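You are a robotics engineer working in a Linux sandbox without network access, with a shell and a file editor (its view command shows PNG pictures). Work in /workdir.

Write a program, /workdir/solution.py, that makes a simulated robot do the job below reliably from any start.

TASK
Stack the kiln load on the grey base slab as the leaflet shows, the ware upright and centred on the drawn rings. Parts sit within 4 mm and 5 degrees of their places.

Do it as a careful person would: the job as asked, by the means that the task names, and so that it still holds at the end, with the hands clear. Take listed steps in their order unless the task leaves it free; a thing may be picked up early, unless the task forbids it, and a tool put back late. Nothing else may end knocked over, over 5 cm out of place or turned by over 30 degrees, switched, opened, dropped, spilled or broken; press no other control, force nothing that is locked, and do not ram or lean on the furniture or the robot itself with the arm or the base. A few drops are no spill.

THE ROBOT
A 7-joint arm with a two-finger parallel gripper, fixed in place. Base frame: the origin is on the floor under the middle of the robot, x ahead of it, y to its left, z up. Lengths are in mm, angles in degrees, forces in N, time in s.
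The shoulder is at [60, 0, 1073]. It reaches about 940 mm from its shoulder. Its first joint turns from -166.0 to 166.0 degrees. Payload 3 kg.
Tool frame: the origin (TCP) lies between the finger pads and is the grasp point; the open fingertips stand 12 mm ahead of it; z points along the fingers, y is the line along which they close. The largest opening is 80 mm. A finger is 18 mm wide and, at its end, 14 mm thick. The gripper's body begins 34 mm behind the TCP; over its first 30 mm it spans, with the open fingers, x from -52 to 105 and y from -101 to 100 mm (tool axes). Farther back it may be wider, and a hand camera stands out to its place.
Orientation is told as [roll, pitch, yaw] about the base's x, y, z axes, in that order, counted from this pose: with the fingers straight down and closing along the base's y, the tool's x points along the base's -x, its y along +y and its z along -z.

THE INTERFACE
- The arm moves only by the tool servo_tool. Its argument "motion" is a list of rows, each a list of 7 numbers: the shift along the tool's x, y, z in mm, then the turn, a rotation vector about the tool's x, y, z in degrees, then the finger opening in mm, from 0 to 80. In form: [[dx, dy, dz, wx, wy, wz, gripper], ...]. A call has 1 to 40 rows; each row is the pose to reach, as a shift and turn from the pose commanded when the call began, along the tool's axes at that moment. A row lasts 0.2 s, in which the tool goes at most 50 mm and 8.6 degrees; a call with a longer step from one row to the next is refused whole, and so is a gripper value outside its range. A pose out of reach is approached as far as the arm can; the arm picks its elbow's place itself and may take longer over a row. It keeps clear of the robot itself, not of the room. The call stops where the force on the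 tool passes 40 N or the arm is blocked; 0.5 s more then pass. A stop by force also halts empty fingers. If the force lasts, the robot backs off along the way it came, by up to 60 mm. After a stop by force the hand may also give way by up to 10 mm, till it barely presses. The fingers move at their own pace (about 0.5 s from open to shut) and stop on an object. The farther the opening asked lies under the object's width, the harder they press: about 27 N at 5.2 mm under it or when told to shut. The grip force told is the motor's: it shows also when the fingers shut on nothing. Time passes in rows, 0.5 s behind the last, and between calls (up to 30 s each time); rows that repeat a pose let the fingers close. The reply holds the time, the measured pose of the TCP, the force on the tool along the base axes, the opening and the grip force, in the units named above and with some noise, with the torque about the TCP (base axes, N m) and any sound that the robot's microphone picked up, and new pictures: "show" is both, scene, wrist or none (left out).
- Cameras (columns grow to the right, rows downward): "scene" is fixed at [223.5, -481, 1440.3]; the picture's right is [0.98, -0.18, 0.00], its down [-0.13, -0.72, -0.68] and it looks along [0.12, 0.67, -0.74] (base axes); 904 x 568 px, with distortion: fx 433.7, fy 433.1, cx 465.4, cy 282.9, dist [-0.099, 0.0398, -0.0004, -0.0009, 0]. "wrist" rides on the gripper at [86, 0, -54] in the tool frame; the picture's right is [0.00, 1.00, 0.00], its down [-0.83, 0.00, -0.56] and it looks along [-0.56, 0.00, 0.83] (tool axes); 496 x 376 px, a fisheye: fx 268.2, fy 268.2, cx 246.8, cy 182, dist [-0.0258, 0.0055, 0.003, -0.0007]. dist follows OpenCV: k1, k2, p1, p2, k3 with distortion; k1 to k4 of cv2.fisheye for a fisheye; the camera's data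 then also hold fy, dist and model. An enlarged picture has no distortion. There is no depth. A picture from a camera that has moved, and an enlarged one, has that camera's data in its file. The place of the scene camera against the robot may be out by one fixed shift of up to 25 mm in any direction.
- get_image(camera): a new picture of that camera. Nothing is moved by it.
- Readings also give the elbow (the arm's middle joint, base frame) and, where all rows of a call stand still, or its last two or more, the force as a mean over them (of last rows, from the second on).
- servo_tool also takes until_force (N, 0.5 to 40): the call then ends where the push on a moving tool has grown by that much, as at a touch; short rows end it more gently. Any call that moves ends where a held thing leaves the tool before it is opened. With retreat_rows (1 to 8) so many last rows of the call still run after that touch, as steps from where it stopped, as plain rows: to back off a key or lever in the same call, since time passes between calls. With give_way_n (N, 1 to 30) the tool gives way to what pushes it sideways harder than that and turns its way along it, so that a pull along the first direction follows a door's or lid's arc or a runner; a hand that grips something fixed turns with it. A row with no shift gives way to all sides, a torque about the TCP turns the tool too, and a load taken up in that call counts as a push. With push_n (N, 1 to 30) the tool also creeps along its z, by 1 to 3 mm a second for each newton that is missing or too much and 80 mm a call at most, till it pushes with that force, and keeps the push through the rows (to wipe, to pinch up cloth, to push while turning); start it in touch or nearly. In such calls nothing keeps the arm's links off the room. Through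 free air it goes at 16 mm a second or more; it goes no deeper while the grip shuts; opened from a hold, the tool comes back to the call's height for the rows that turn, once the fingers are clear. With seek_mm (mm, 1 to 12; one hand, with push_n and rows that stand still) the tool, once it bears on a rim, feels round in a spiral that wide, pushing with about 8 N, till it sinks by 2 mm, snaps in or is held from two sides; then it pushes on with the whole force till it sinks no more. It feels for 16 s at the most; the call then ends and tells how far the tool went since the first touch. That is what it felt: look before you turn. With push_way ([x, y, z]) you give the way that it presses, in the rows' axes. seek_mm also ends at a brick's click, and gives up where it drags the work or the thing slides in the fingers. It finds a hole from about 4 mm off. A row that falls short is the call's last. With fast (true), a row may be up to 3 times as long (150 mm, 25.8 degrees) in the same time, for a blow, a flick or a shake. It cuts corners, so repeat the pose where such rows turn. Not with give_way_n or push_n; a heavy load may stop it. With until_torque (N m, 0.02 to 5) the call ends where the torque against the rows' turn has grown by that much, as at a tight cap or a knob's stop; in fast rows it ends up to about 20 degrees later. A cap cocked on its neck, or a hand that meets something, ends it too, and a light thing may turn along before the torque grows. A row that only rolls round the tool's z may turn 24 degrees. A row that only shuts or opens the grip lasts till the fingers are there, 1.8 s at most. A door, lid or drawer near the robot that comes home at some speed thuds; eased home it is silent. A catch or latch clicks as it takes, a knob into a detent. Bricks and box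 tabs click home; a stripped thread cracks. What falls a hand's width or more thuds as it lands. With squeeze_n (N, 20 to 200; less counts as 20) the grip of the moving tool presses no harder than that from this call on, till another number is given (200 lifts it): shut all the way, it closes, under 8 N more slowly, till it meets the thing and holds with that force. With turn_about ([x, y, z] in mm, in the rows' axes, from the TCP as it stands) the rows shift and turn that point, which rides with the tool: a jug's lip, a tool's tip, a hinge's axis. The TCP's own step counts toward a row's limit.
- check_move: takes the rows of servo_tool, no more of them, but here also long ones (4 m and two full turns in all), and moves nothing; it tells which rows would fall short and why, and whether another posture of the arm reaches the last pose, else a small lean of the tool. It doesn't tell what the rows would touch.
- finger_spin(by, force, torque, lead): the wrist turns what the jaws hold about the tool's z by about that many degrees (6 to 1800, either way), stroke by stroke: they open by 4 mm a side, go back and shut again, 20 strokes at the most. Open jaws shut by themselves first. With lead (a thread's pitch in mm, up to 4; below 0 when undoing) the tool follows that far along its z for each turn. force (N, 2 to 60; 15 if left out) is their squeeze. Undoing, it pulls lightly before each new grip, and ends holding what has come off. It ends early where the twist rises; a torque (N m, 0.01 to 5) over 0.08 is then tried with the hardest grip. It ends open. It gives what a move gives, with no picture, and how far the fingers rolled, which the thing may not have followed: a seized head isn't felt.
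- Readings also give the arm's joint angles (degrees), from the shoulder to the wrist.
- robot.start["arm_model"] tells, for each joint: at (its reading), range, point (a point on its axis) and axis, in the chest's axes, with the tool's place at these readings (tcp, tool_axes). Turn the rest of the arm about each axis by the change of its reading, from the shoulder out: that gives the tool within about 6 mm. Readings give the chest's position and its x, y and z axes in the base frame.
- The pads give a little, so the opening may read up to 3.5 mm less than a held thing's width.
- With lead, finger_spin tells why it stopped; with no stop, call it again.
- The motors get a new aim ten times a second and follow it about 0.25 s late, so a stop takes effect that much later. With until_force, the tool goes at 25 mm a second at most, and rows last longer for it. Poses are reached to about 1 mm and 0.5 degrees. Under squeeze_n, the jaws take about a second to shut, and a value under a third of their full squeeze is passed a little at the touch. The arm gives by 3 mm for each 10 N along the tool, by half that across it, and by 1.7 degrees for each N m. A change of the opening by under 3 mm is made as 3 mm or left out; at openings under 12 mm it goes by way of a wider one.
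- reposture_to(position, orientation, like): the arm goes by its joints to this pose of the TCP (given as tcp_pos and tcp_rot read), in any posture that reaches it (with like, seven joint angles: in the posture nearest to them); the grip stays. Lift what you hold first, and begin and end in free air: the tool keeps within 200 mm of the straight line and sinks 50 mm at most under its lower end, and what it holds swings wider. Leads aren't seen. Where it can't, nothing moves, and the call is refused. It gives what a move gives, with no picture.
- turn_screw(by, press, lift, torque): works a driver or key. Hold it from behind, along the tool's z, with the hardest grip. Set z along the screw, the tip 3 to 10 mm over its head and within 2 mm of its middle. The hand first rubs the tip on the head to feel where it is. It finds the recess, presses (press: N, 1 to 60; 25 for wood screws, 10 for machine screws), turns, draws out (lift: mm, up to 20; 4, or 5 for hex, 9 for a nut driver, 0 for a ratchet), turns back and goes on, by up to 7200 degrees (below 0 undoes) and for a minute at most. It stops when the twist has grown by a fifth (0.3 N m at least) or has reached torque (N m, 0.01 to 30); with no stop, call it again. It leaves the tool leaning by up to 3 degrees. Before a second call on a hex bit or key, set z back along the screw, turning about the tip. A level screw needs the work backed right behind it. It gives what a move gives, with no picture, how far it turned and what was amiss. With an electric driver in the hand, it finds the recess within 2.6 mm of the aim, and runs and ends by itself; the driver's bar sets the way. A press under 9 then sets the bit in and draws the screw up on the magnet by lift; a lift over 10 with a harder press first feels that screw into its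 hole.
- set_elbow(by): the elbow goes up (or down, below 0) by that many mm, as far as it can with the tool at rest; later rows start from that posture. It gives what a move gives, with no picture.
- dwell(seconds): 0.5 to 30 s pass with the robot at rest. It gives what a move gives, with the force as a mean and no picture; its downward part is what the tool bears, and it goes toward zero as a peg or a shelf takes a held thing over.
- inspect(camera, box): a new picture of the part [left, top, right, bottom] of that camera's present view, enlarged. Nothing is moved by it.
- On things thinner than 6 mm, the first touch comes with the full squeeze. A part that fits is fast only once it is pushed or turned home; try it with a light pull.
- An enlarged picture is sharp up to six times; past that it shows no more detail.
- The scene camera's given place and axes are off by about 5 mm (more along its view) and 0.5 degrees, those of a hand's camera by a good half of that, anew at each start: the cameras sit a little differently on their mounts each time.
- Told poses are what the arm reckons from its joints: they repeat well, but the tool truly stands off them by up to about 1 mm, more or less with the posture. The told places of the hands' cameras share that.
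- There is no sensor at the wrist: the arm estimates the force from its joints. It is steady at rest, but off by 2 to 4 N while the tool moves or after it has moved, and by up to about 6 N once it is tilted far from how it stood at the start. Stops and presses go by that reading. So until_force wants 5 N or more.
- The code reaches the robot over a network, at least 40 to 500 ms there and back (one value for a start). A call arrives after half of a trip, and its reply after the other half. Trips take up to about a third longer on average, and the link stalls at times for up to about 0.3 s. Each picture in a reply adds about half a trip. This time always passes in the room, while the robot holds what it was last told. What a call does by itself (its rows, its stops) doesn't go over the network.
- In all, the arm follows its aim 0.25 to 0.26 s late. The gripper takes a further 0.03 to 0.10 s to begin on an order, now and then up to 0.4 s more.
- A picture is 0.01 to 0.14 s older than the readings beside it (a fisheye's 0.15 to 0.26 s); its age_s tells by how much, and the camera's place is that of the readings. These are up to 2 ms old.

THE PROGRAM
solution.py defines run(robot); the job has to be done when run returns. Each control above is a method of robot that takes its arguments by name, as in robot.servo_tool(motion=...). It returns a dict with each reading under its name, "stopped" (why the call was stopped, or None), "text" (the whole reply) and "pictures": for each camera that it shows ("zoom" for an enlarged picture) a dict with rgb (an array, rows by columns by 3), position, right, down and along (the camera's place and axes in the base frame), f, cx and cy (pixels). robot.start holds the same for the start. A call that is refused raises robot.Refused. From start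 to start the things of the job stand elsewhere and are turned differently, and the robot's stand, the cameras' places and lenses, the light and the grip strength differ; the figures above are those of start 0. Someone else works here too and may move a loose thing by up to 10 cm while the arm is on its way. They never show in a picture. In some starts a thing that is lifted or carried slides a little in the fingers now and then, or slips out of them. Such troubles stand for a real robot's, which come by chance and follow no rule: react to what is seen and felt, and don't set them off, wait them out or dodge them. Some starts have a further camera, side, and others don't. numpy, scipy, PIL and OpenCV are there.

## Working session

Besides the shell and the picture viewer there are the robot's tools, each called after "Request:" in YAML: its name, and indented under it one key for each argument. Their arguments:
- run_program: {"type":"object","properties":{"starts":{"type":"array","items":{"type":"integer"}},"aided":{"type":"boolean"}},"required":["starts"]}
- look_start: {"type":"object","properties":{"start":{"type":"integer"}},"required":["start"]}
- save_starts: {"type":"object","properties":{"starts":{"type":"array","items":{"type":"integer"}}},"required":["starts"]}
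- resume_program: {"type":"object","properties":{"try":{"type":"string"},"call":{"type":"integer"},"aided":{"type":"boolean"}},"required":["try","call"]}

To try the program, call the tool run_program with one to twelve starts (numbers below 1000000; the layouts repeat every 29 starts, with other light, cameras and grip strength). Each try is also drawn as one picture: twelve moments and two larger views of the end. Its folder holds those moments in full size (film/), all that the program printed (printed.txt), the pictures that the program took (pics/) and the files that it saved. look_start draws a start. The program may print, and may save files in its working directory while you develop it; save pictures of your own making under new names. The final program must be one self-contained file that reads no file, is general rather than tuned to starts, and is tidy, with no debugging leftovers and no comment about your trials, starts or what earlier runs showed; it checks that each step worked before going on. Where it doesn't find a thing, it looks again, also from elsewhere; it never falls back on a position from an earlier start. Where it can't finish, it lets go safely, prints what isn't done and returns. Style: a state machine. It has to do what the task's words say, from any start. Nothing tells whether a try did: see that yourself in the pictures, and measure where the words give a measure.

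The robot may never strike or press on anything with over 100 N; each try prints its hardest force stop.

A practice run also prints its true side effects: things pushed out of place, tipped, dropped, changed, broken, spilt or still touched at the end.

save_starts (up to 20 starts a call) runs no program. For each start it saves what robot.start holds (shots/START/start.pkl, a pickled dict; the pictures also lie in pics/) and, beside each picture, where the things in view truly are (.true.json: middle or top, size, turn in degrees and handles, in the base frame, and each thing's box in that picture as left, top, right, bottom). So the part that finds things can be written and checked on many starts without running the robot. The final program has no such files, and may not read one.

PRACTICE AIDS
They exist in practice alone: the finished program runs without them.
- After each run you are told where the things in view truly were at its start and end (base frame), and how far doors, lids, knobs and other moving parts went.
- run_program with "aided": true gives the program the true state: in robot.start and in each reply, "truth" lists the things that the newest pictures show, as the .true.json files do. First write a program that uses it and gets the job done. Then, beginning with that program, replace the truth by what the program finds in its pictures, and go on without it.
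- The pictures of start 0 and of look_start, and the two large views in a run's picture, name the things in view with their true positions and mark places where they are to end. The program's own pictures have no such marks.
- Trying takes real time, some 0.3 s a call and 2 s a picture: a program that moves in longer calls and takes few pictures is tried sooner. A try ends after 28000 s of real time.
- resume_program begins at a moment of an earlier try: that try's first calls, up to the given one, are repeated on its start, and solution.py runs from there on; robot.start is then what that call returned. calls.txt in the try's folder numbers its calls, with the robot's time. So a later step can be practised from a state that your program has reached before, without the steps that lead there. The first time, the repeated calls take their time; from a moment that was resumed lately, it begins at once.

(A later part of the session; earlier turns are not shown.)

Request:
run_program:
  starts: [6,19,22,26,2,10,25,20]

```text
start 6: the program ran to its end; ended at 1104 s after 585 calls; force stops 0; side effects: none; picture: runs/021_start6/film.png
truly, at the start (base frame, mm): short kiln prop middle [559.0, 699.0, 742.0], turned -3.0 degrees; short kiln prop middle [588.0, 270.0, 777.0], turned -163.0 degrees; short kiln prop middle [601.0, 351.0, 777.0], turned 106.0 degrees; slotted kiln shelf middle [750.0, 545.0, 763.0], turned -90.0 degrees; tall kiln prop middle [565.0, -136.0, 789.0], turned -136.0 degrees; tall kiln prop middle [646.0, 86.0, 789.0], turned -78.0 degrees; tall kiln prop middle [611.0, -47.0, 789.0], turned -50.0 degrees; slotted kiln shelf middle [750.0, -85.0, 763.0], turned -90.0 degrees; unfired pinch pot middle [628.0, 518.0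, 759.0], turned -164.0 degrees; unfired pinch pot middle [545.0, 515.0, 760.0], turned 29.0 degrees; unfired pinch pot middle [541.0, 444.0, 759.0], turned 174.0 degrees; drip saucer middle [786.0, 424.0, 748.0], turned -84.0 degrees; unfired beaker middle [548.0, 85.0, 771.0], turned 175.0 degrees; drip saucer middle [505.0, 254.0, 747.0], turned 50.0 degrees; unfired beaker middle [821.0, 80.0, 771.0], turned 25.0 degrees; cone pack middle [706.0, 92.0, 767.0], turned 14.0 degrees
truly, at the end (base frame, mm): short kiln prop middle [664.0, 155.0, 799.0], turned 82.0 degrees; short kiln prop middle [664.0, 305.0, 799.0], turned 96.0 degrees; slotted kiln shelf middle [719.0, 230.0, 819.0], turned -90.0 degrees; tall kiln prop middle [664.0, 155.0, 872.0], turned -105.0 degrees; tall kiln prop middle [776.0, 230.0, 872.0], turned -69.0 degrees; tall kiln prop middle [665.0, 305.0, 872.0], turned -21.0 degrees; slotted kiln shelf middle [721.0, 230.0, 905.0], turned -90.0 degrees; unfired pinch pot middle [761.0, 169.0, 782.0], turned -1.0 degrees; unfired pinch pot middle [674.0, 229.0, 781.0], turned 155.0 degrees; drip saucer middle [763.0, 167.0, 831.0], turned 56.0 degrees; unfired beaker middle [762.0, 293.0, 859.0], turned -174.0 degrees; drip saucer middle [762.0, 294.0, 831.0], turned 4.0 degrees; unfired beaker middle [761.0, 168.0, 859.0], turned 65.0 degrees; cone pack middle [673.0, 230.0, 850.0], turned -90.0 degrees; unfired salt dish middle [673.0, 231.0, 923.0], turned -30.0 degrees; base slab middle [720.0, 230.0, 757.0], turned -90.0 degrees
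grip: a cone pack is not where it was
grip: the arm stopped short (stopped in row 1: the arm was blocked (hand on something outside); the commanded pose is now the measured one)
grip: the arm stopped short (stopped in row 1: the arm was blocked (hand on something outside); the commanded pose is now the measured one)
set_down: the saucer stops 7 mm above its seat
set_down: the saucer stops 7 mm above its seat
set_down: the saucer stops 6 mm above its seat
set_down: the saucer stops 5 mm above its seat
carry: the saucer has slid in the fingers
The kiln load is stacked.

start 19: the program ran to its end; ended at 622 s after 402 calls; force stops 0; side effects: none; picture: runs/021_start19/film.png
truly, at the start (base frame, mm): short kiln prop middle [533.0, 62.0, 777.0], turned 3.0 degrees; short kiln prop middle [572.0, 433.0, 777.0], turned -61.0 degrees; short kiln prop middle [487.0, 454.0, 777.0], turned 98.0 degrees; slotted kiln shelf middle [700.0, 395.0, 763.0], turned -90.0 degrees; tall kiln prop middle [499.0, -336.0, 789.0], turned -78.0 degrees; tall kiln prop middle [461.0, -229.0, 789.0], turned 64.0 degrees; tall kiln prop middle [508.0, -264.0, 789.0], turned -70.0 degrees; slotted kiln shelf middle [700.0, -235.0, 763.0], turned -90.0 degrees; unfired pinch pot middle [443.0, 135.0, 752.0], turned -119.0 degrees; unfired pinch pot middle [444.0, -40.0, 752.0], turned -24.0 degrees; unfired pinch pot middle [740.0, 240.0, 759.0], turned -90.0 degrees; drip saucer middle [453.0, 55.0, 746.0], turned -40.0 degrees; unfired beaker middle [481.0, -148.0, 771.0], turned -127.0 degrees; drip saucer middle [569.0, 265.0, 748.0], turned 109.0 degrees; unfired beaker middle [772.0, -82.0, 771.0], turned -90.0 degrees; cone pack middle [643.0, -68.0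, 767.0], turned -111.0 degrees
truly, at the end (base frame, mm): short kiln prop middle [614.0, 155.0, 799.0], turned 14.0 degrees; short kiln prop middle [614.0, 5.0, 799.0], turned -101.0 degrees; slotted kiln shelf middle [670.0, 80.0, 819.0], turned -90.0 degrees; tall kiln prop middle [614.0, 155.0, 872.0], turned -28.0 degrees; tall kiln prop middle [614.0, 5.0, 872.0], turned 93.0 degrees; tall kiln prop middle [727.0, 80.0, 872.0], turned -31.0 degrees; slotted kiln shelf middle [669.0, 80.0, 905.0], turned -90.0 degrees; unfired pinch pot middle [711.0, 16.0, 782.0], turned -50.0 degrees; unfired pinch pot middle [624.0, 81.0, 781.0], turned -60.0 degrees; drip saucer middle [712.0, 17.0, 831.0], turned -77.0 degrees; unfired beaker middle [712.0, 143.0, 859.0], turned -97.0 degrees; drip saucer middle [712.0, 143.0, 831.0], turned 89.0 degrees; unfired beaker middle [710.0, 17.0, 859.0], turned -48.0 degrees; cone pack middle [622.0, 79.0, 850.0], turned -88.0 degrees; unfired salt dish middle [624.0, 80.0, 923.0], turned -156.0 degrees; base slab middle [670.0, 80.0, 757.0], turned -90.0 degrees
carry: the cone pack has slid in the fingers
grip: the arm stopped short (stopped in row 4: the held thing left the tool; the commanded pose is now the measured one)
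carry: the shelf has slid in the fingers
The kiln load is stacked.

start 22: the program ran to its end; ended at 1111 s after 632 calls; force stops 0; side effects: none; picture: runs/021_start22/film.png
truly, at the start (base frame, mm): short kiln prop middle [119.0, 750.0, 777.0], turned 22.0 degrees; short kiln prop middle [91.0, 706.0, 777.0], turned -148.0 degrees; short kiln prop middle [89.0, 557.0, 742.0], turned -42.0 degrees; slotted kiln shelf middle [216.0, 845.0, 763.0], turned -45.0 degrees; tall kiln prop middle [493.0, 469.0, 789.0], turned 142.0 degrees; tall kiln prop middle [446.0, 295.0, 789.0], turned -143.0 degrees; tall kiln prop middle [562.0, 554.0, 789.0], turned -98.0 degrees; slotted kiln shelf middle [661.0, 400.0, 763.0], turned -45.0 degrees; unfired pinch pot middle [274.0, 700.0, 759.0], turned 63.0 degrees; unfired pinch pot middle [169.0, 636.0, 760.0], turned -164.0 degrees; unfired pinch pot middle [354.0, 764.0, 759.0], turned -45.0 degrees; drip saucer middle [301.0, 540.0, 748.0], turned -63.0 degrees; unfired beaker middle [396.0, 366.0, 771.0], turned -86.0 degrees; drip saucer middle [362.0, 455.0, 748.0], turned 71.0 degrees; unfired beaker middle [487.0, 388.0, 771.0], turned -157.0 degrees; cone pack middle [492.0, 207.0, 761.0], turned 55.0 degrees
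truly, at the end (base frame, mm): short kiln prop middle [457.0, 641.0, 799.0], turned -3.0 degrees; short kiln prop middle [325.0, 615.0, 799.0], turned -173.0 degrees; short kiln prop middle [431.0, 509.0, 799.0], turned 175.0 degrees; slotted kiln shelf middle [216.0, 845.0, 763.0], turned -45.0 degrees; tall kiln prop middle [493.0, 469.0, 789.0], turned 142.0 degrees; tall kiln prop middle [446.0, 295.0, 789.0], turned -143.0 degrees; tall kiln prop middle [562.0, 554.0, 789.0], turned -98.0 degrees; slotted kiln shelf middle [661.0, 400.0, 763.0], turned -45.0 degrees; unfired pinch pot middle [401.0, 676.0, 781.0], turned 58.0 degrees; unfired pinch pot middle [489.0, 587.0, 782.0], turned 94.0 degrees; unfired pinch pot middle [360.0, 719.0, 759.0], turned -47.0 degrees; drip saucer middle [301.0, 540.0, 748.0], turned -63.0 degrees; unfired beaker middle [396.0, 366.0, 771.0], turned -86.0 degrees; drip saucer middle [362.0, 455.0, 748.0], turned 71.0 degrees; unfired beaker middle [487.0, 388.0, 771.0], turned -157.0 degrees; cone pack middle [492.0, 206.0, 761.0], turned 55.0 degrees
carry: the arm stopped short (stopped in row 6: the held thing left the tool; the commanded pose is now the measured one)
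grip: a pot is not where it was
grip: a pot is not where it was
grip: a pot is not where it was
grip: a pot is not where it was
grip: a pot is not where it was
grip: a pot is not where it was
grip: a pot is not where it was
grip: a pot is not where it was
grip: a pot is not where it was
grip: a pot is not where it was
grip: a pot is not where it was
grip: a pot is not where it was
grip: a pot is not where it was
grip: a pot is not where it was
grip: a pot is not where it was
grip: a pot is not where it was
grip: a pot is not where it was
grip: a pot is not where it was
grip: a pot is not where it was
grip: a pot is not where it was
grip: a pot is not where it was
grip: a pot is not where it was
grip: a pot is not where it was
grip: a pot is not where it was
grip: a pot is not where it was
grip: a pot is not where it was
grip: a pot is not where it was
grip: a pot is not where it was
grip: a pot is not where it was
grip: a pot is not where it was
grip: a pot is not where it was
grip: a pot is not where it was
grip: a pot is not where it was
grip: a pot is not where it was
grip: a pot is not where it was
grip: a pot is not where it was
grip: a pot is not where it was
grip: a pot is not where it was
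grip: a pot is not where it was
Not done: yellow pot, lower shelf, back tall prop, left tall prop, right tall prop, left saucer, right saucer, front cone pack, green beaker, blue beaker, upper shelf, yellow bowl

start 26: the program ran to its end; ended at 625 s after 404 calls; force stops 0; side effects: none; picture: runs/021_start26/film.png
truly, at the start (base frame, mm): short kiln prop middle [533.0, 562.0, 777.0], turned -153.0 degrees; short kiln prop middle [606.0, 328.0, 777.0], turned 69.0 degrees; short kiln prop middle [644.0, 515.0, 777.0], turned -156.0 degrees; slotted kiln shelf middle [750.0, 545.0, 763.0], turned -90.0 degrees; tall kiln prop middle [518.0, -111.0, 789.0], turned 136.0 degrees; tall kiln prop middle [632.0, -62.0, 789.0], turned 119.0 degrees; tall kiln prop middle [820.0, 42.0, 789.0], turned -39.0 degrees; slotted kiln shelf middle [750.0, -85.0, 763.0], turned -90.0 degrees; unfired pinch pot middle [493.0, 285.0, 752.0], turned -71.0 degrees; unfired pinch pot middle [540.0, 431.0, 760.0], turned -128.0 degrees; unfired pinch pot middle [790.0, 390.0, 759.0], turned -90.0 degrees; drip saucer middle [701.0, 389.0, 748.0], turned -4.0 degrees; unfired beaker middle [612.0, -132.0, 771.0], turned -17.0 degrees; drip saucer middle [536.0, 109.0, 748.0], turned 47.0 degrees; unfired beaker middle [586.0, 26.0, 771.0], turned -78.0 degrees; cone pack middle [495.0, -42.0, 762.0], turned 131.0 degrees
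truly, at the end (base frame, mm): short kiln prop middle [665.0, 306.0, 799.0], turned 68.0 degrees; short kiln prop middle [664.0, 155.0, 799.0], turned 173.0 degrees; slotted kiln shelf middle [719.0, 230.0, 905.0], turned -90.0 degrees; tall kiln prop middle [776.0, 229.0, 872.0], turned 165.0 degrees; tall kiln prop middle [665.0, 305.0, 872.0], turned 148.0 degrees; tall kiln prop middle [664.0, 155.0, 872.0], turned -29.0 degrees; slotted kiln shelf middle [721.0, 230.0, 819.0], turned -90.0 degrees; unfired pinch pot middle [762.0, 293.0, 781.0], turned -118.0 degrees; unfired pinch pot middle [674.0, 231.0, 781.0], turned -70.0 degrees; drip saucer middle [762.0, 167.0, 831.0], turned -15.0 degrees; unfired beaker middle [762.0, 291.0, 859.0], turned 22.0 degrees; drip saucer middle [762.0, 293.0, 831.0], turned 27.0 degrees; unfired beaker middle [762.0, 166.0, 859.0], turned -68.0 degrees; cone pack middle [673.0, 230.0, 850.0], turned -89.0 degrees; unfired salt dish middle [674.0, 230.0, 923.0], turned 66.0 degrees; base slab middle [720.0, 230.0, 757.0], turned -90.0 degrees
The kiln load is stacked.

start 2: the program ran to its end; ended at 696 s after 385 calls; force stops 0; side effects: none; picture: runs/021_start2/film.png
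truly, at the start (base frame, mm): short kiln prop middle [-5.0, 701.0, 777.0], turned 7.0 degrees; short kiln prop middle [114.0, 607.0, 777.0], turned -99.0 degrees; short kiln prop middle [54.0, 647.0, 777.0], turned -125.0 degrees; slotted kiln shelf middle [145.0, 845.0, 763.0], turned -45.0 degrees; tall kiln prop middle [518.0, 305.0, 789.0], turned -35.0 degrees; tall kiln prop middle [485.0, 223.0, 789.0], turned -48.0 degrees; tall kiln prop middle [490.0, 166.0, 789.0], turned -85.0 degrees; slotted kiln shelf middle [590.0, 400.0, 763.0], turned -45.0 degrees; unfired pinch pot middle [85.0, 704.0, 759.0], turned 28.0 degrees; unfired pinch pot middle [-12.0, 792.0, 760.0], turned 138.0 degrees; unfired pinch pot middle [283.0, 764.0, 759.0], turned -45.0 degrees; drip saucer middle [207.0, 507.0, 748.0], turned 97.0 degrees; unfired beaker middle [419.0, 440.0, 771.0], turned 69.0 degrees; drip saucer middle [248.0, 426.0, 748.0], turned -143.0 degrees; unfired beaker middle [515.0, 526.0, 771.0], turned -115.0 degrees; cone pack middle [384.0, 245.0, 762.0], turned -85.0 degrees
truly, at the end (base frame, mm): slotted kiln shelf middle [347.0, 600.0, 905.0], turned -45.0 degrees; tall kiln prop middle [254.0, 614.0, 872.0], turned 1.0 degrees; tall kiln prop middle [385.0, 641.0, 872.0], turned -12.0 degrees; tall kiln prop middle [361.0, 509.0, 872.0], turned -50.0 degrees; slotted kiln shelf middle [345.0, 601.0, 819.0], turned -45.0 degrees; drip saucer middle [330.0, 675.0, 831.0], turned 103.0 degrees; unfired beaker middle [330.0, 676.0, 859.0], turned 64.0 degrees; drip saucer middle [421.0, 587.0, 831.0], turned -118.0 degrees; unfired beaker middle [421.0, 587.0, 859.0], turned -130.0 degrees; cone pack middle [314.0, 568.0, 850.0], turned -46.0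 degrees; unfired salt dish middle [313.0, 568.0, 923.0], turned -59.0 degrees; base slab middle [346.0, 601.0, 757.0], turned -45.0 degrees; kiln stack board middle [315.0, 569.0, 744.0], turned -45.0 degrees
grip: a saucer is not where it was
The kiln load is stacked.

start 10: the program ran to its end; ended at 562 s after 377 calls; force stops 0; side effects: none; picture: runs/021_start10/film.png
truly, at the start (base frame, mm): short kiln prop middle [634.0, 601.0, 777.0], turned -172.0 degrees; short kiln prop middle [646.0, 473.0, 777.0], turned -153.0 degrees; short kiln prop middle [542.0, 415.0, 777.0], turned -101.0 degrees; slotted kiln shelf middle [750.0, 545.0, 763.0], turned -90.0 degrees; tall kiln prop middle [607.0, 121.0, 789.0], turned -28.0 degrees; tall kiln prop middle [567.0, 73.0, 789.0], turned 11.0 degrees; tall kiln prop middle [611.0, -90.0, 789.0], turned 32.0 degrees; slotted kiln shelf middle [750.0, -85.0, 763.0], turned -90.0 degrees; unfired pinch pot middle [705.0, 391.0, 759.0], turned -90.0 degrees; unfired pinch pot middle [521.0, 575.0, 760.0], turned 89.0 degrees; unfired pinch pot middle [790.0, 390.0, 759.0], turned -90.0 degrees; drip saucer middle [582.0, 186.0, 748.0], turned -134.0 degrees; unfired beaker middle [705.0, 70.0, 771.0], turned -90.0 degrees; drip saucer middle [521.0, -131.0, 748.0], turned 108.0 degrees; unfired beaker middle [790.0, 70.0, 771.0], turned -90.0 degrees; cone pack middle [619.0, -8.0, 767.0], turned -14.0 degrees
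truly, at the end (base frame, mm): short kiln prop middle [666.0, 156.0, 799.0], turned 158.0 degrees; short kiln prop middle [776.0, 231.0, 799.0], turned -174.0 degrees; short kiln prop middle [665.0, 306.0, 799.0], turned -111.0 degrees; slotted kiln shelf middle [720.0, 230.0, 905.0], turned -90.0 degrees; tall kiln prop middle [666.0, 156.0, 872.0], turned -28.0 degrees; tall kiln prop middle [777.0, 231.0, 872.0], turned 21.0 degrees; tall kiln prop middle [665.0, 305.0, 872.0], turned 72.0 degrees; slotted kiln shelf middle [721.0, 231.0, 819.0], turned -90.0 degrees; unfired pinch pot middle [760.0, 295.0, 781.0], turned -80.0 degrees; unfired pinch pot middle [674.0, 229.0, 781.0], turned -170.0 degrees; drip saucer middle [763.0, 169.0, 831.0], turned -114.0 degrees; unfired beaker middle [761.0, 295.0, 859.0], turned -70.0 degrees; drip saucer middle [761.0, 294.0, 831.0], turned 148.0 degrees; cone pack middle [673.0, 231.0, 850.0], turned -89.0 degrees; unfired salt dish middle [672.0, 232.0, 923.0], turned 144.0 degrees; base slab middle [720.0, 230.0, 757.0], turned -90.0 degrees
grip: a beaker is not where it was
The kiln load is stacked.

start 25: the program ran to its end; ended at 738 s after 465 calls; force stops 0; side effects: none; picture: runs/021_start25/film.png
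truly, at the start (base frame, mm): short kiln prop middle [9.0, 667.0, 777.0], turned 162.0 degrees; short kiln prop middle [71.0, 682.0, 777.0], turned -146.0 degrees; short kiln prop middle [91.0, 601.0, 777.0], turned 51.0 degrees; slotted kiln shelf middle [145.0, 845.0, 763.0], turned -45.0 degrees; tall kiln prop middle [454.0, 371.0, 789.0], turned -110.0 degrees; tall kiln prop middle [407.0, 404.0, 789.0], turned 170.0 degrees; tall kiln prop middle [515.0, 189.0, 789.0], turned 165.0 degrees; slotted kiln shelf middle [590.0, 400.0, 763.0], turned -45.0 degrees; unfired pinch pot middle [260.0, 722.0, 759.0], turned -111.0 degrees; unfired pinch pot middle [191.0, 435.0, 752.0], turned -112.0 degrees; unfired pinch pot middle [17.0, 794.0, 759.0], turned 151.0 degrees; drip saucer middle [399.0, 300.0, 748.0], turned -50.0 degrees; unfired beaker middle [449.0, 477.0, 771.0], turned -45.0 degrees; drip saucer middle [279.0, 386.0, 748.0], turned 31.0 degrees; unfired beaker middle [513.0, 519.0, 771.0], turned -77.0 degrees; cone pack middle [443.0, 234.0, 767.0], turned -45.0 degrees
truly, at the end (base frame, mm): short kiln prop middle [255.0, 615.0, 799.0], turned 37.0 degrees; slotted kiln shelf middle [347.0, 601.0, 905.0], turned -45.0 degrees; tall kiln prop middle [255.0, 615.0, 872.0], turned -84.0 degrees; tall kiln prop middle [386.0, 640.0, 872.0], turned -175.0 degrees; tall kiln prop middle [360.0, 508.0, 872.0], turned -159.0 degrees; slotted kiln shelf middle [346.0, 601.0, 819.0], turned -45.0 degrees; drip saucer middle [333.0, 675.0, 831.0], turned -25.0 degrees; unfired beaker middle [333.0, 675.0, 859.0], turned -137.0 degrees; drip saucer middle [421.0, 585.0, 831.0], turned 29.0 degrees; unfired beaker middle [419.0, 585.0, 859.0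], turned -93.0 degrees; cone pack middle [311.0, 568.0, 850.0], turned -45.0 degrees; unfired salt dish middle [313.0, 568.0, 923.0], turned 129.0 degrees; base slab middle [346.0, 601.0, 757.0], turned -45.0 degrees; kiln stack board middle [315.0, 569.0, 744.0], turned -45.0 degrees
grip: the arm stopped short (stopped in row 4: the held thing left the tool; the commanded pose is now the measured one)
carry: the arm stopped short (stopped in row 5: the held thing left the tool; the commanded pose is now the measured one)
carry: the arm stopped short (stopped in row 6: the held thing left the tool; the commanded pose is now the measured one)
The kiln load is stacked.

start 20: the program ran to its end; ended at 562 s after 369 calls; force stops 0; side effects: none; picture: runs/021_start20/film.png
truly, at the start (base frame, mm): short kiln prop middle [16.0, 579.0, 777.0], turned -67.0 degrees; short kiln prop middle [57.0, 600.0, 777.0], turned 148.0 degrees; short kiln prop middle [-9.0, 711.0, 777.0], turned 56.0 degrees; slotted kiln shelf middle [110.0, 810.0, 763.0], turned -45.0 degrees; tall kiln prop middle [191.0, 393.0, 789.0], turned 11.0 degrees; tall kiln prop middle [414.0, 175.0, 789.0], turned -3.0 degrees; tall kiln prop middle [462.0, 204.0, 789.0], turned 180.0 degrees; slotted kiln shelf middle [555.0, 364.0, 763.0], turned -45.0 degrees; unfired pinch pot middle [187.0, 668.0, 759.0], turned -45.0 degrees; unfired pinch pot middle [101.0, 512.0, 760.0], turned 93.0 degrees; unfired pinch pot middle [250.0, 713.0, 759.0], turned -112.0 degrees; drip saucer middle [298.0, 271.0, 745.0], turned -141.0 degrees; unfired beaker middle [412.0, 421.0, 771.0], turned -81.0 degrees; drip saucer middle [83.0, 664.0, 748.0], turned 179.0 degrees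; unfired beaker middle [455.0, 475.0, 771.0], turned 46.0 degrees; cone pack middle [210.0, 483.0, 767.0], turned -163.0 degrees
truly, at the end (base frame, mm): short kiln prop middle [219.0, 579.0, 799.0], turned 31.0 degrees; slotted kiln shelf middle [311.0, 565.0, 905.0], turned -45.0 degrees; tall kiln prop middle [219.0, 579.0, 872.0], turned 16.0 degrees; tall kiln prop middle [325.0, 473.0, 872.0], turned 32.0 degrees; tall kiln prop middle [351.0, 606.0, 872.0], turned -145.0 degrees; slotted kiln shelf middle [311.0, 566.0, 819.0], turned -45.0 degrees; drip saucer middle [382.0, 550.0, 831.0], turned -170.0 degrees; unfired beaker middle [296.0, 641.0, 859.0], turned -86.0 degrees; drip saucer middle [296.0, 640.0, 831.0], turned 165.0 degrees; unfired beaker middle [384.0, 551.0, 859.0], turned 11.0 degrees; cone pack middle [279.0, 532.0, 850.0], turned -44.0 degrees; unfired salt dish middle [278.0, 532.0, 923.0], turned -69.0 degrees; base slab middle [311.0, 566.0, 757.0], turned -45.0 degrees; kiln stack board middle [279.0, 534.0, 744.0], turned -45.0 degrees
approach: a cone pack is not where it was
The kiln load is stacked.
```

```bash
cd /workdir; python3 dev/sum.py runs/021_start6 runs/021_start19 runs/021_start26 runs/021_start2 runs/021_start10 runs/021_start25 runs/021_start20; python3 dev/sum.py runs/021_start22 | head -40
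```

```text
== runs/021_start6 ['END 1419s cpu 447']
26    found False ['cone c=1.53[137.8 -14.1 -20.6] t1.0 h103', 'saucet=1.49[-193.2   65.9  -21.5] t0.0 h90', "shortb=1.46[-443.6 -159.6  -28.2] t24.0 h-45']"]
27    found True  ['cone c=1.57[137.8 -14.1 -20.6] t0.8 h103', "saucet=1.49[-193.2   65.9  -21.5] t0.0 h90']"]
34    found True  ["   found True ['saucet=1.39[-194.9   67.7    0.9] t80.4 h-32']"]
40    found False ["   found False ['saucet=1.59[-193.4   65.9  -21.3] t0.5 h90']"]
41    found True  ["   found True ['saucet=1.59[-193.4   65.9  -21.3] t0.5 h90']"]
42    missing [] cornered [('front cone pack', '[137.6 -13.8 -22. ] t0.0 h104'), ('right saucer', '[-193.4   65.8  -22. ] t0.0 h90')]
61    plan cone pack [137.6 -13.8 -22. ] t0.0 h104 -> [  60. -165.  -22.] t0.0 h0 cost 7.4 w41.5 lean 0
88    placed back short prop [-0.2 -0.5  0. ] 230.5/0.6
148    plan short prop [-433.4 -162.3  -21.5] t90.0 h84 -> [ -95.3 -140.3   -9.5] t90.0 h-53 cost 25.5 w25 lean 110
176    placed right short prop [-0.  -0.2 -0.9] 189.4/90.0
178    cannot reach would fall short: row 5, 6, 7 (row 5: joint 7 at its end (1 is at the shoulder); short by 0.0 mm and 17.0 degrees; another posture of the arm reaches the last pose)
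183    plan short prop [ -94.8 -139.5   -9.5] t90.0 h-53 -> [ -35.3 -120.3   -9.5] t90.0 h-53 cost 19.4 w25 lean 90
210    placed right short prop [-0.   0.6 -0.2] 127.6/90.0
214    plan short prop [ -34.7 -120.5   -9.5] t90.0 h-53 -> [ 75. -56.   0.] t0.0 h-90 cost 12.3 w25 lean 38
339    plan shelf [-314.5   30.1    5.8] t0.0 h-0 -> [ 0. -0. 61.] t0.0 h-0 cost 11.3 w54 lean 22
477    plan saucer [ -23.7 -211.2  -23.2] t30.5 h-90 -> [-63.  42.  61.] t0.0 h20 cost 3.6 w48 lean 15
484    plan saucer [ -23.5 -209.9  -23.8] t40.2 h-90 -> [-63.  42.  61.] t0.0 h40 cost 5.0 w48 lean 22
491    plan saucer [ -23.8 -209.6  -22.8] t48.0 h-91 -> [-63.  42.  61.] t0.0 h40 cost 6.4 w48 lean 22
501    plan saucer [ -24.1 -208.6  -22.3] t56.8 h-94 -> [ 280. -165.  -22.] t0.0 h-140 cost 9.7 w48 lean 30
511 GRIP left saucer    LOST [('cone pack', 'clay', '[  59.8 -165.5  -22. ] t0.0 h1')]
512 GRIP left saucer    !! Trouble('a cone pack is not where it was')
524    missing [] cornered [('right saucer', '[-193.4   65.8  -22. ] t0.0 h90')]
543    plan saucer [ -24.1 -211.9  -21.4] t44.2 h-91 -> [-63.  42.  61.] t0.0 h40 cost 5.8 w48 lean 22
550    plan saucer [ -24.4 -209.2  -22.1] t54.4 h-94 -> [-63.  42.  61.] t0.0 h40 cost 7.8 w48 lean 22
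560    plan saucer [-193.4   65.8  -22. ] t0.0 h90 -> [-63.  42.  61.] t0.0 h10 cost 10.2 w48 lean 15
568 GRIP left saucer    t729.7 [-195.    71.2   21.8] t16.4 h130 gap 60.6 gf 0.0 F [1.3, 0.7, 0.3] row 1: the arm was blocked (hand on something outside); the comm []
569 GRIP left saucer    !! Trouble('the arm stopped short (stopped in row 1: the arm was blocked (hand on something outside); the commanded pose is now the measured one)')
597    plan saucer [-194.    65.9  -22. ] t0.0 h90 -> [-63.  42.  61.] t0.0 h20 cost 8.3 w48 lean 15
605 GRIP left saucer    t754.2 [-194.1   71.6   22.9] t16.4 h-50 gap 60.6 gf 0.0 F [0.7, 0.5, 1.4] row 1: the arm was blocked (hand on something outside); the comm []
606 GRIP left saucer    !! Trouble('the arm stopped short (stopped in row 1: the arm was blocked (hand on something outside); the commanded pose is now the measured one)')
635    plan saucer [ -24.5 -208.1  -21.9] t62.2 h-97 -> [ 280. -165.  -22.] t0.0 h-150 cost 11.2 w48 lean 38
657 SET_DOWN left saucer    t824.3 [ 283.3 -160.7    2.3] t37.8 h50 gap 47.3 gf 17.3 F [0.8, 1.0, 0.7] row 5: changed by as much as was asked; th []
658 SET_DOWN left saucer    !! Trouble('the saucer stops 7 mm above its seat')
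669 SET_DOWN left saucer    t833.8 [ 283.5 -159.2    1.6] t38.3 h50 gap 47.3 gf 17.7 F [2.0, -0.4, 0.1] row 6: changed by as much as was asked; th []
670 SET_DOWN left saucer    !! Trouble('the saucer stops 7 mm above its seat')
680 SET_DOWN left saucer    t842.2 [ 282.1 -159.7    0.6] t38.2 h50 gap 47.3 gf 17.7 F [3.0, 0.3, 1.7] row 7: changed by as much as was asked; th []
681 SET_DOWN left saucer    !! Trouble('the saucer stops 6 mm above its seat')
691 SET_DOWN left saucer    t850.6 [ 283.9 -160.9    0.1] t38.0 h50 gap 47.3 gf 17.9 F [1.8, -1.0, 1.8] row 7: changed by as much as was asked; th []
692 SET_DOWN left saucer    !! Trouble('the saucer stops 5 mm above its seat')
700 left saucer    inhand later 1.64 shift [-1.9  0.   2.7] swing [-0.   0.7 -0. ] spin -0.0
701 CARRY left saucer    !! Trouble('the saucer has slid in the fingers')
720    placed left saucer [1.2 1.  0. ] 409.4/0.0
771    plan saucer [-193.7   66.2  -22. ] t0.0 h90 -> [63. 42. 61.] t0.0 h-130 cost 12.9 w48 lean 30
787 right saucer    inhand later 1.23 shift [ 0.3 -0.   0.3] swing [-0.   0.6  0. ] spin 0.0
placed 21 max 409.4 mean 46.2 cannot 57 low ['242:beakeg=1.20(3.2/0)', '366:c=1.31(1.1/0)', '379:c=1.29(0.6/1)', '510:c=0.72(1.7/2)', '829:saucet=1.33(1.1/0)']
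== runs/021_start19 ['END 719s cpu 56']
28    missing [] cornered [('front cone pack', '[148.2 -26.6 -22. ] t0.0 h-21')]
75    placed back short prop [-0.4  0.6 -0. ] 241.8/0.2
166    plan pot [ -53.5 -217.5  -26.5] t31.9 h-90 -> [-63.  42.   0.] t0.0 h20 cost 3.6 w48 lean 22
196    plan pot [ 119.  -214.   -26.3] t38.4 h-90 -> [63. 42.  0.] t0.0 h-120 cost 5.6 w48 lean 22
227    placed green pot [ 0.8  1.9 -0. ] 2.1/0.0
414    cannot reach would fall short: row 7, 8 (row 7: joint 2, 7 at its end (1 is at the shoulder); short by 31.0 mm and 64.0 degrees; another posture of the arm reaches the last pose)
420    plan saucer [  24.9 -213.7  -24.6] t27.2 h-90 -> [63. 42. 61.] t0.0 h-130 cost 4.0 w48 lean 22
467 front cone pack    inhand later 1.71 shift [0.5 0.  4. ] swing [0.1 1.6 0. ] spin 0.0
468 CARRY front cone pack    !! Trouble('the cone pack has slid in the fingers')
529 GRIP blue beaker    t510.1 [161.9 102.1  57.9] t7.7 h80 gap 30.0 gf 0.1 F [-1.9, -0.1, -1.4] row 4: the held thing left the tool; the commanded pose is now t []
530 GRIP blue beaker    !! Trouble('the arm stopped short (stopped in row 4: the held thing left the tool; the commanded pose is now the measured one)')
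613 upper shelf    inhand later 1.78 shift [0.2 0.  6.1] swing [-0.  0.  0.] spin 0.0
614 CARRY upper shelf    !! Trouble('the shelf has slid in the fingers')
634    plan bowl [-203.8 -213.2  -23.5] t38.6 h-90 -> [  0.  -47.1 147. ] t0.0 h-120 cost 2.1 w55 lean 30
placed 18 max 241.8 mean 14.1 cannot 6 low ['170:c=1.00(0.9/1)', '291:c=1.13(1.1/6)']
== runs/021_start26 ['END 727s cpu 62']
76    cannot reach would fall short: row 5, 6, 7 (row 5: joint 7 at its end (1 is at the shoulder); short by 10.0 mm and 82.0 degrees; another posture of the arm reaches the last pose)
138    plan pot [ -54.  -216.5  -27.1] t35.7 h-89 -> [-63.  42.   0.] t0.0 h-140 cost 2.9 w48 lean 8
397    plan saucer [-157.7  -20.6  -22. ] t0.0 h90 -> [ 100. -165.  -22.] t0.0 h90 cost 8.4 w48 lean 22
423    placed right saucer [ 0.5 -0.1  0. ] 225.6/0.0
455    plan cone pack [ 273.2 -209.8  -22.8] t33.6 h-139 -> [ 100. -165.  -22.] t0.0 h0 cost 8.1 w41.5 lean 38
482    placed front cone pack [-0.7 -0.4  0. ] 175.4/1.5
578    plan shelf [-313.9   28.7    4.3] t0.0 h0 -> [  0.   0. 147.] t0.0 h-0 cost 10.5 w54 lean 22
placed 19 max 225.6 mean 21.7 cannot 13 low ['304:c=1.31(1.6/1)']
== runs/021_start2 ['END 768s cpu 56']
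346    cannot reach would fall short: row 8, 9 (row 8: joint 7 at its end (1 is at the shoulder); short by 38.0 mm and 89.0 degrees; another posture of the arm reaches the last pose)
393 GRIP right saucer    LOST [('saucer', 'terracotta', '[  53.4 -193.4  -22. ] t0.0 h44')]
394 GRIP right saucer    !! Trouble('a saucer is not where it was')
452    plan cone pack [ 277.7 -215.1  -22.3] t25.2 h-39 -> [ 340. -145.  -22.] t0.0 h-90 cost 6.1 w41.5 lean 15
459    plan cone pack [ 275.5 -214.4  -23.9] t32.6 h-38 -> [ 340. -145.  -22.] t0.0 h-0 cost 6.8 w41.5 lean 38
488    placed front cone pack [0.4 0.4 0. ] 363.8/0.8
placed 18 max 363.8 mean 21.0 cannot 12 low ['261:c=0.98(2.3/5)', '266:c=1.28(2.1/5)', '392:saucet=0.25(0.0/0)']
== runs/021_start10 ['END 678s cpu 59']
26    found False ['shortb=1.61[-242.3  -73.5  -21.3] t0.5 h90', "shortb=1.61[-369.6  -86.1  -25.4] t0.4 h90']"]
27    found True  ["   found True ['shortb=1.61[-242.3  -73.5  -21.3] t0.5 h90", "shortb=1.61[-369.6  -86.1  -25.4] t0.4 h90']"]
362    placed right tall prop [ 0.6 -0.3 -0.2] 2.3/0.0
488 GRIP blue beaker    LOST [('beaker', 'blue', '[159.6  69.2 -22. ] t0.0 h90')]
489 GRIP blue beaker    !! Trouble('a beaker is not where it was')
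567    plan shelf [-314.7   30.9    3.7] t0.0 h-0 -> [ -0.1   1.6 147. ] t0.0 h-0 cost 10.5 w54 lean 22
599    cannot reach would fall short: row 6, 7, 8, 9, 10 (row 6: joint 7 at its end (1 is at the shoulder); short by 9.0 mm and 60.0 degrees; another posture of the arm reaches the last pose)
placed 17 max 2.3 mean 0.9 cannot 1 low ['281:c=1.39(1.1/0)', '487:beakeb=0.07(0.0/0)']
== runs/021_start25 ['END 852s cpu 101']
169    plan pot [   7.7 -218.6  -25.6] t31.0 h-90 -> [63. 42.  0.] t0.0 h-160 cost 3.0 w48 lean 8
247 GRIP lower shelf    t234.3 [315.5  32.7  30.6] t0.1 h90 gap 0.0 gf 21.1 F [0.6, 1.2, 0.8] row 4: the held thing left the tool; the commanded pose is now t []
248 GRIP lower shelf    !! Trouble('the arm stopped short (stopped in row 4: the held thing left the tool; the commanded pose is now the measured one)')
453 right saucer    inhand later 1.73 shift [ 0.  -0.1  2.3] swing [0.  1.2 0. ] spin 0.0
494    cannot reach would fall short: row 8, 9 (row 8: joint 7 at its end (1 is at the shoulder); short by 39.0 mm and 99.0 degrees; another posture of the arm reaches the last pose)
515 CARRY green beaker    t466.6 [ 86.8   4.4 171.5] t7.9 h-160 gap 16.1 gf 0.0 F [0.1, 0.1, 0.0] row 5: the held thing left the tool; the commanded pose is now t ['heard: thud']
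516 CARRY green beaker    !! Trouble('the arm stopped short (stopped in row 5: the held thing left the tool; the commanded pose is now the measured one)')
528    missing [] cornered [('green beaker', '[170.4 -27.6  -4.4] t84.0 h-33')]
554    plan beaker [170.4 -27.6  -4.4] t84.0 h-33 -> [ 220. -125.  -22.] t0.0 h-110 cost 8.2 w45 lean 60
581    placed green beaker [0.6 1.8 0. ] 341.7/0.0
596 CARRY green beaker    t543.7 [152.  -84.  178.7] t0.4 h-155 gap 15.6 gf 0.0 F [0.9, 1.5, -0.4] row 6: the held thing left the tool; the commanded pose is now t []
597 CARRY green beaker    !! Trouble('the arm stopped short (stopped in row 6: the held thing left the tool; the commanded pose is now the measured one)')
609    missing [] cornered [('green beaker', '[ 179.  -126.3   -4.4] t84.0 h-79')]
628    plan beaker [ 179.  -126.3   -4.4] t84.0 h-79 -> [ 200. -125.  -22.] t0.0 h-110 cost 10.4 w45 lean 60
657    placed green beaker [1.1 0.3 0. ] 324.0/0.0
placed 19 max 341.7 mean 35.8 cannot 16 low ['413:c=1.09(0.3/3)', '606:c=1.26(1.4/1)']
== runs/021_start20 ['END 674s cpu 59']
29    missing [] cornered [('front cone pack', '[ -13.2 -130.1  -22. ] t0.0 h-120')]
48    cannot reach would fall short: row 7, 8 (row 7: the arm would meet the robot's body; short by 9.0 mm and 41.0 degrees; another posture of the arm reaches the last pose)
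51    plan cone pack [ -13.2 -130.1  -22. ] t0.0 h-120 -> [ -20. -145.  -22.] t0.0 h90 cost 10.6 w41.5 lean 0
56 APPROACH back short prop    LOST [('cone pack', 'clay', '[ -13.2 -130.1  -22. ] t0.0 h-120')]
57 APPROACH back short prop    !! Trouble('a cone pack is not where it was')
424    plan saucer [ 198.4 -215.9  -23.9] t26.2 h-90 -> [63.1 41.4 61. ] t0.0 h-120 cost 4.3 w48 lean 22
454    placed right saucer [ 2.1 -1.  -0.1] 2.6/0.0
placed 17 max 2.6 mean 0.9 cannot 11 low ['55:c=-0.22(5.0/11)', '428:c=1.19(3.0/8)', '460:beakeg=1.39(0.7/0)']
== runs/021_start22 ['END 1083s cpu 282']
110    plan short prop [-202.6 -228.3  -21.5] t90.0 h-178 -> [ 380. -125.  -22.] t0.0 h180 cost 12.3 w25 lean 90
137    placed right short prop [ 0.4 -0.3 -5. ] 313.4/0.0
250 CARRY yellow pot    t257.9 [-75.7   8.3  92. ] t15.1 h133 gap 21.5 gf 0.0 F [0.5, 1.4, 0.1] row 6: the held thing left the tool; the commanded pose is now t []
251 CARRY yellow pot    !! Trouble('the arm stopped short (stopped in row 6: the held thing left the tool; the commanded pose is now the measured one)')
281    plan pot [-124.4   44.2  -22. ] t0.0 h135 -> [  0. -47.   0.] t0.0 h110 cost 8.3 w48 lean 15
291 GRIP yellow pot    LOST [('pot', 'yellow', '[-121.7   43.   -22. ] t0.0 h135')]
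292 GRIP yellow pot    !! Trouble('a pot is not where it was')
321    plan pot [-124.3   43.9  -22. ] t0.0 h45 -> [  0. -47.   0.] t0.0 h20 cost 7.8 w48 lean 8
331 GRIP yellow pot    LOST [('pot', 'yellow', '[-121.7   42.5  -22.2] t0.0 h45')]
332 GRIP yellow pot    !! Trouble('a pot is not where it was')
361    plan pot [-124.8   44.1  -22. ] t0.0 h45 -> [  0. -47.   0.] t0.0 h20 cost 8.1 w48 lean 8
377 GRIP yellow pot    LOST [('pot', 'yellow', '[-122.    43.   -22.4] t0.0 h45')]
378 GRIP yellow pot    !! Trouble('a pot is not where it was')
407    plan pot [-124.5   44.2  -22. ] t0.0 h45 -> [  0. -47.   0.] t0.0 h20 cost 8.3 w48 lean 8
423 GRIP yellow pot    LOST [('pot', 'yellow', '[-122.1   43.   -22.3] t0.0 h45')]
424 GRIP yellow pot    !! Trouble('a pot is not where it was')
453    plan pot [-124.2   43.9  -22. ] t0.0 h45 -> [  0. -47.   0.] t0.0 h20 cost 8.0 w48 lean 15
469 GRIP yellow pot    LOST [('pot', 'yellow', '[-122.5   42.8  -22.2] t0.0 h45')]
470 GRIP yellow pot    !! Trouble('a pot is not where it was')
499    plan pot [-124.3   43.9  -22. ] t0.0 h45 -> [  0. -47.   0.] t0.0 h20 cost 7.9 w48 lean 8
509 GRIP yellow pot    LOST [('pot', 'yellow', '[-121.    41.8  -22.2] t0.0 h45')]
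510 GRIP yellow pot    !! Trouble('a pot is not where it was')
539    plan pot [-124.3   43.9  -22. ] t0.0 h45 -> [  0. -47.   0.] t0.0 h20 cost 7.9 w48 lean 8
555 GRIP yellow pot    LOST [('pot', 'yellow', '[-122.2   42.8  -22.4] t0.0 h45')]
556 GRIP yellow pot    !! Trouble('a pot is not where it was')
585    plan pot [-124.6   44.1  -22. ] t0.0 h45 -> [  0. -47.   0.] t0.0 h20 cost 8.1 w48 lean 8
591    plan pot [-120.1   42.1  -22.3] t0.0 h45 -> [  0. -47.   0.] t0.0 h20 cost 6.1 w48 lean 8
601 GRIP yellow pot    LOST [('pot', 'yellow', '[-122.1   42.8  -22.3] t0.0 h45')]
602 GRIP yellow pot    !! Trouble('a pot is not where it was')
631    plan pot [-124.4   43.8  -22. ] t0.0 h45 -> [  0. -47.   0.] t0.0 h20 cost 7.8 w48 lean 8
641 GRIP yellow pot    LOST [('pot', 'yellow', '[-121.3   42.3  -22.2] t0.0 h45')]
642 GRIP yellow pot    !! Trouble('a pot is not where it was')
671    plan pot [-124.2   43.8  -22. ] t0.0 h45 -> [  0. -47.   0.] t0.0 h20 cost 7.8 w48 lean 8
687 GRIP yellow pot    LOST [('pot', 'yellow', '[-122.1   42.7  -22.3] t0.0 h45')]
688 GRIP yellow pot    !! Trouble('a pot is not where it was')
717    plan pot [-124.1   43.9  -22. ] t0.0 h45 -> [  0. -47.   0.] t0.0 h20 cost 7.8 w48 lean 15
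733 GRIP yellow pot    LOST [('pot', 'yellow', '[-122.4   42.7  -22.3] t0.0 h45')]
734 GRIP yellow pot    !! Trouble('a pot is not where it was')
763    plan pot [-124.4   44.1  -22. ] t0.0 h45 -> [  0. -47.   0.] t0.0 h20 cost 8.1 w48 lean 8Exception ignored on flushing sys.stdout:
BrokenPipeError: [Errno 32] Broken pipe
```

```bash
cd /workdir; sed -n '246,292p' runs/021_start22/trace.txt | cut -c1-190 | grep -v '^     [a-z]'; cat dev/t1.py
```

```text
   seen shelfg=1.97(5.2/0) poty=1.63(0.1/0)
   t254.6 [-156.9   66.9   -1.5] t15.2 h124 gap 47.0 gf 17.1 F [-0.4, 1.3, -0.5] q [71, 68, -4, 61, 10, 37, -17]  []
   t256.0 [-157.1   67.2   23. ] t15.2 h124 gap 47.0 gf 17.7 F [0.3, 0.5, -1.5] q [71, 64, -4, 63, 10, 38, -17]  []
CARRY yellow pot [407s cpu 93]
   t257.9 [-75.7   8.3  92. ] t15.1 h133 gap 21.5 gf 0.0 F [0.5, 1.4, 0.1] q [65, 41, -1, 95, 12, 31, -33] row 6: the held thing left the tool; the commanded pose is now t []
   !! Trouble('the arm stopped short (stopped in row 6: the held thing left the tool; the commanded pose is now the measured one)')
RECOVER yellow pot [409s cpu 93]
   t259.1 [-76.3   8.3  91.8] t15.0 h133 gap 57.4 gf 0.1 F [0.2, 1.6, 0.3] q [65, 41, -1, 95, 12, 31, -33]  []
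   t261.5 [-75.5   7.8 161.9] t15.0 h133 gap 57.4 gf 0.0 F [0.4, 0.8, -0.8] q [65, 34, -1, 95, 11, 38, -31]  []
SEARCH yellow pot [411s cpu 93]
   t264.9 [-106.6  -22.2  197.1] t10.0 h45 gap 79.9 gf 0.1 F [-0.3, 0.4, -0.8] q [76, 38, -14, 79, 19, 69, 57]  []
   view 37
   t268.3 [-44.6 -22.3 197.1] t10.1 h135 gap 79.9 gf 0.0 F [-0.6, 0.2, -0.3] q [68, 37, -5, 80, -1, 73, -26]  []
   view 38
   seen potb=1.90(1.5/0) potg=1.94(2.2/0) saucet=1.94(0.5/0) shortb=1.80(1.2/0) shortb=1.85(1.8/0) tall b=1.87(2.2/0)
   found False ['poty=1.93']
   missing [] cornered []
      shelf grey [314.9  30.2   6. ] t0.0 h0
      shelf grey [-315.1   29.7    5.5] t0.0 h0
      beaker blue [ 200.2 -100.8  -22. ] t0.0 h45
      pot blue [-63.2  42.4   0. ] t0.0 h40
      pot green [63.2 40.9 -0. ] t0.0 h-55
      beaker green [ 151.  -180.9  -22. ] t0.0 h45
      saucer terracotta [  64.1 -141.6  -22. ] t0.0 h45
      saucer terracotta [ -38.6 -125.5  -22. ] t0.0 h45
      bowl yellow [  25.1 -217.   -26.6] t30.2 h-90
      short prop buff [-74.2 -55.3   0. ] t0.0 h20
      tall prop buff [147.1 -39.8 -22. ] t0.0 h45
      tall prop buff [ 237.3 -195.8  -22. ] t0.0 h45
      short prop buff [-0.4 56.3 -0. ] t0.0 h20
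      cone pack clay [ 332.  -214.1  -23.3] t31.4 h101
      tall prop buff [137.2  70.7 -22. ] t0.0 h45
      short prop buff [ 76.  -54.5  -0. ] t0.0 h-150
      pot yellow [-124.4   44.2  -22. ] t0.0 h135
CHOOSE yellow pot [422s cpu 97]
   plan pot [-124.4   44.2  -22. ] t0.0 h135 -> [  0. -47.   0.] t0.0 h110 cost 8.3 w48 lean 15
APPROACH yellow pot [424s cpu 98]
   t276.0 [-123.2   44.    72.9] t15.2 h165 gap 61.0 gf 0.1 F [0.2, 0.9, -0.4] q [60, 54, 7, 73, 10, 45, -62]  []
   view 39
   seen shelfg=1.68(4.0/0) potb=1.87(1.7/0) poty=1.85(2.9/0)
GRIP yellow pot [427s cpu 98]
   t277.5 [-119.3   43.3   40.1] t14.9 h165 gap 61.0 gf 0.1 F [-0.9, 1.6, 0.4] q [60, 57, 7, 72, 9, 43, -63]  []
   t279.8 [-120.1   41.6    2.7] t14.8 h165 gap 61.0 gf 0.1 F [0.3, 0.5, -1.0] q [60, 62, 8, 70, 9, 41, -63]  []
   view 40
   seen shelfg=1.26(4.0/0) potb=1.83(2.2/0) poty=0.04(0.0/0)
   LOST [('pot', 'yellow', '[-121.7   43.   -22. ] t0.0 h135')]
   !! Trouble('a pot is not where it was')
exec(open('/workdir/dev/off.py').read())
ims=[]
for a in sys.argv[1:]:
  run,ks=a.split(':')
  for k in map(int,ks.split(',')):
    e,v,room=entry(run,k); th=room.things[e['move'][0]]; sc=room.screens((th,))
    if e['holding']:
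        p0=v.tool@e['move'][1]; p=refine(th.shape,p0,[v],(4,2.5,1.5,0.8),IN_FINGERS,v.tool,sc)
    else:
        p0=th.pose; s,p=measure(th,[v],(),sc,room.floors((th,)))
    ims.append(crop(v,[(th.shape,p0,(0,255,0)),(th.shape,p,(0,0,255))],screens=sc))
sheet(ims)
```

```bash
cd /workdir; sed -n '474,514p;556,570p' runs/021_start6/trace.txt | cut -c1-190 | grep -v '^     [a-z]' | grep -v 'cannot reach'
```

```text
   placed right tall prop [ 0.  -0.5 -0. ] 0.5/0.0
CHOOSE right tall prop [891s cpu 299]
   plan saucer [ -23.7 -211.2  -23.2] t30.5 h-90 -> [-63.  42.  61.] t0.0 h20 cost 3.6 w48 lean 15
APPROACH left saucer [902s cpu 306]
   t608.4 [ -41.4 -226.7   61.7] t18.8 h119 gap 60.6 gf 0.0 F [0.8, -0.5, 0.4] q [34, 19, -3, 137, -49, 19, 50]  []
   view 68
   seen saucet=1.87(1.5/10) cone c=1.70(1.5/1)
CHOOSE left saucer [904s cpu 306]
   plan saucer [ -23.5 -209.9  -23.8] t40.2 h-90 -> [-63.  42.  61.] t0.0 h40 cost 5.0 w48 lean 22
APPROACH left saucer [913s cpu 311]
   t616.2 [ -34.  -222.9   61. ] t19.7 h111 gap 60.6 gf 0.1 F [1.8, 0.2, 0.1] q [38, 19, -10, 139, -54, 11, 61]  []
   view 69
   seen saucet=1.85(1.1/8) cone c=1.69(1.7/0)
CHOOSE left saucer [914s cpu 312]
   plan saucer [ -23.8 -209.6  -22.8] t48.0 h-91 -> [-63.  42.  61.] t0.0 h40 cost 6.4 w48 lean 22
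APPROACH left saucer [925s cpu 318]
   t624.7 [ -34.  -223.2   61.4] t27.1 h112 gap 60.6 gf 0.0 F [1.8, -0.2, -0.9] q [55, 22, -28, 136, -82, 4, 92]  []
   view 70
   seen saucet=1.84(1.2/9) cone c=1.68(2.0/1)
CHOOSE left saucer [926s cpu 318]
   plan saucer [ -24.1 -208.6  -22.3] t56.8 h-94 -> [ 280. -165.  -22.] t0.0 h-140 cost 9.7 w48 lean 30
APPROACH left saucer [945s cpu 328]
   t637.9 [ -24.7 -221.5   61.2] t26.5 h102 gap 60.6 gf 0.1 F [1.2, 0.2, -0.1] q [54, 24, -31, 134, -97, -3, 114]  []
   view 71
   seen bowly=1.47(5.9/0) saucet=1.85(0.6/3) cone c=1.68(1.8/2)
GRIP left saucer [946s cpu 328]
   t640.1 [ -24.1 -221.1   29.5] t29.6 h102 gap 60.6 gf 0.0 F [2.4, -0.2, -0.4] q [-6, 29, 30, 134, -116, 21, 118]  []
   t642.5 [ -22.2 -222.    -8.9] t29.6 h102 gap 60.6 gf 0.1 F [0.9, -0.2, -0.3] q [-13, 38, 37, 132, -122, 29, 119]  []
   view 72
   seen saucet=1.42(0.4/2) cone c=0.72(1.7/2)
   LOST [('cone pack', 'clay', '[  59.8 -165.5  -22. ] t0.0 h1')]
   !! Trouble('a cone pack is not where it was')
RECOVER left saucer [949s cpu 328]
   t645.4 [ -24.5 -222.3   60.8] t29.5 h102 gap 60.6 gf 0.1 F [0.5, 0.0, -1.0] q [-20, 27, 44, 137, -109, 24, 109]  []
   plan saucer [-193.4   65.8  -22. ] t0.0 h90 -> [-63.  42.  61.] t0.0 h10 cost 10.2 w48 lean 15
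APPROACH left saucer [1045s cpu 385]
   t724.2 [-192.5   63.8   67.6] t15.2 h130 gap 60.6 gf 0.1 F [0.7, -1.1, 0.2] q [12, 73, 38, 50, -40, 52, 2]  []
   t725.7 [-192.6   64.2   68. ] t15.2 h130 gap 60.6 gf 0.1 F [2.3, -0.6, 0.6] q [22, 68, 16, 51, -15, 47, -6]  ['out of reach, approached as far as the arm can: row 1']
   view 77
   seen saucet=1.75(0.5/0)
GRIP left saucer [1048s cpu 386]
   t727.5 [-192.2   64.    34.2] t15.1 h130 gap 60.6 gf 0.1 F [1.9, -0.6, -0.4] q [22, 72, 15, 48, -15, 46, -5]  []
   t729.7 [-195.    71.2   21.8] t16.4 h130 gap 60.6 gf 0.0 F [1.3, 0.7, 0.3] q [23, 77, 15, 42, -15, 46, -6] row 1: the arm was blocked (hand on something outside); the comm []
   !! Trouble('the arm stopped short (stopped in row 1: the arm was blocked (hand on something outside); the commanded pose is now the measured one)')
RECOVER left saucer [1053s cpu 386]
```

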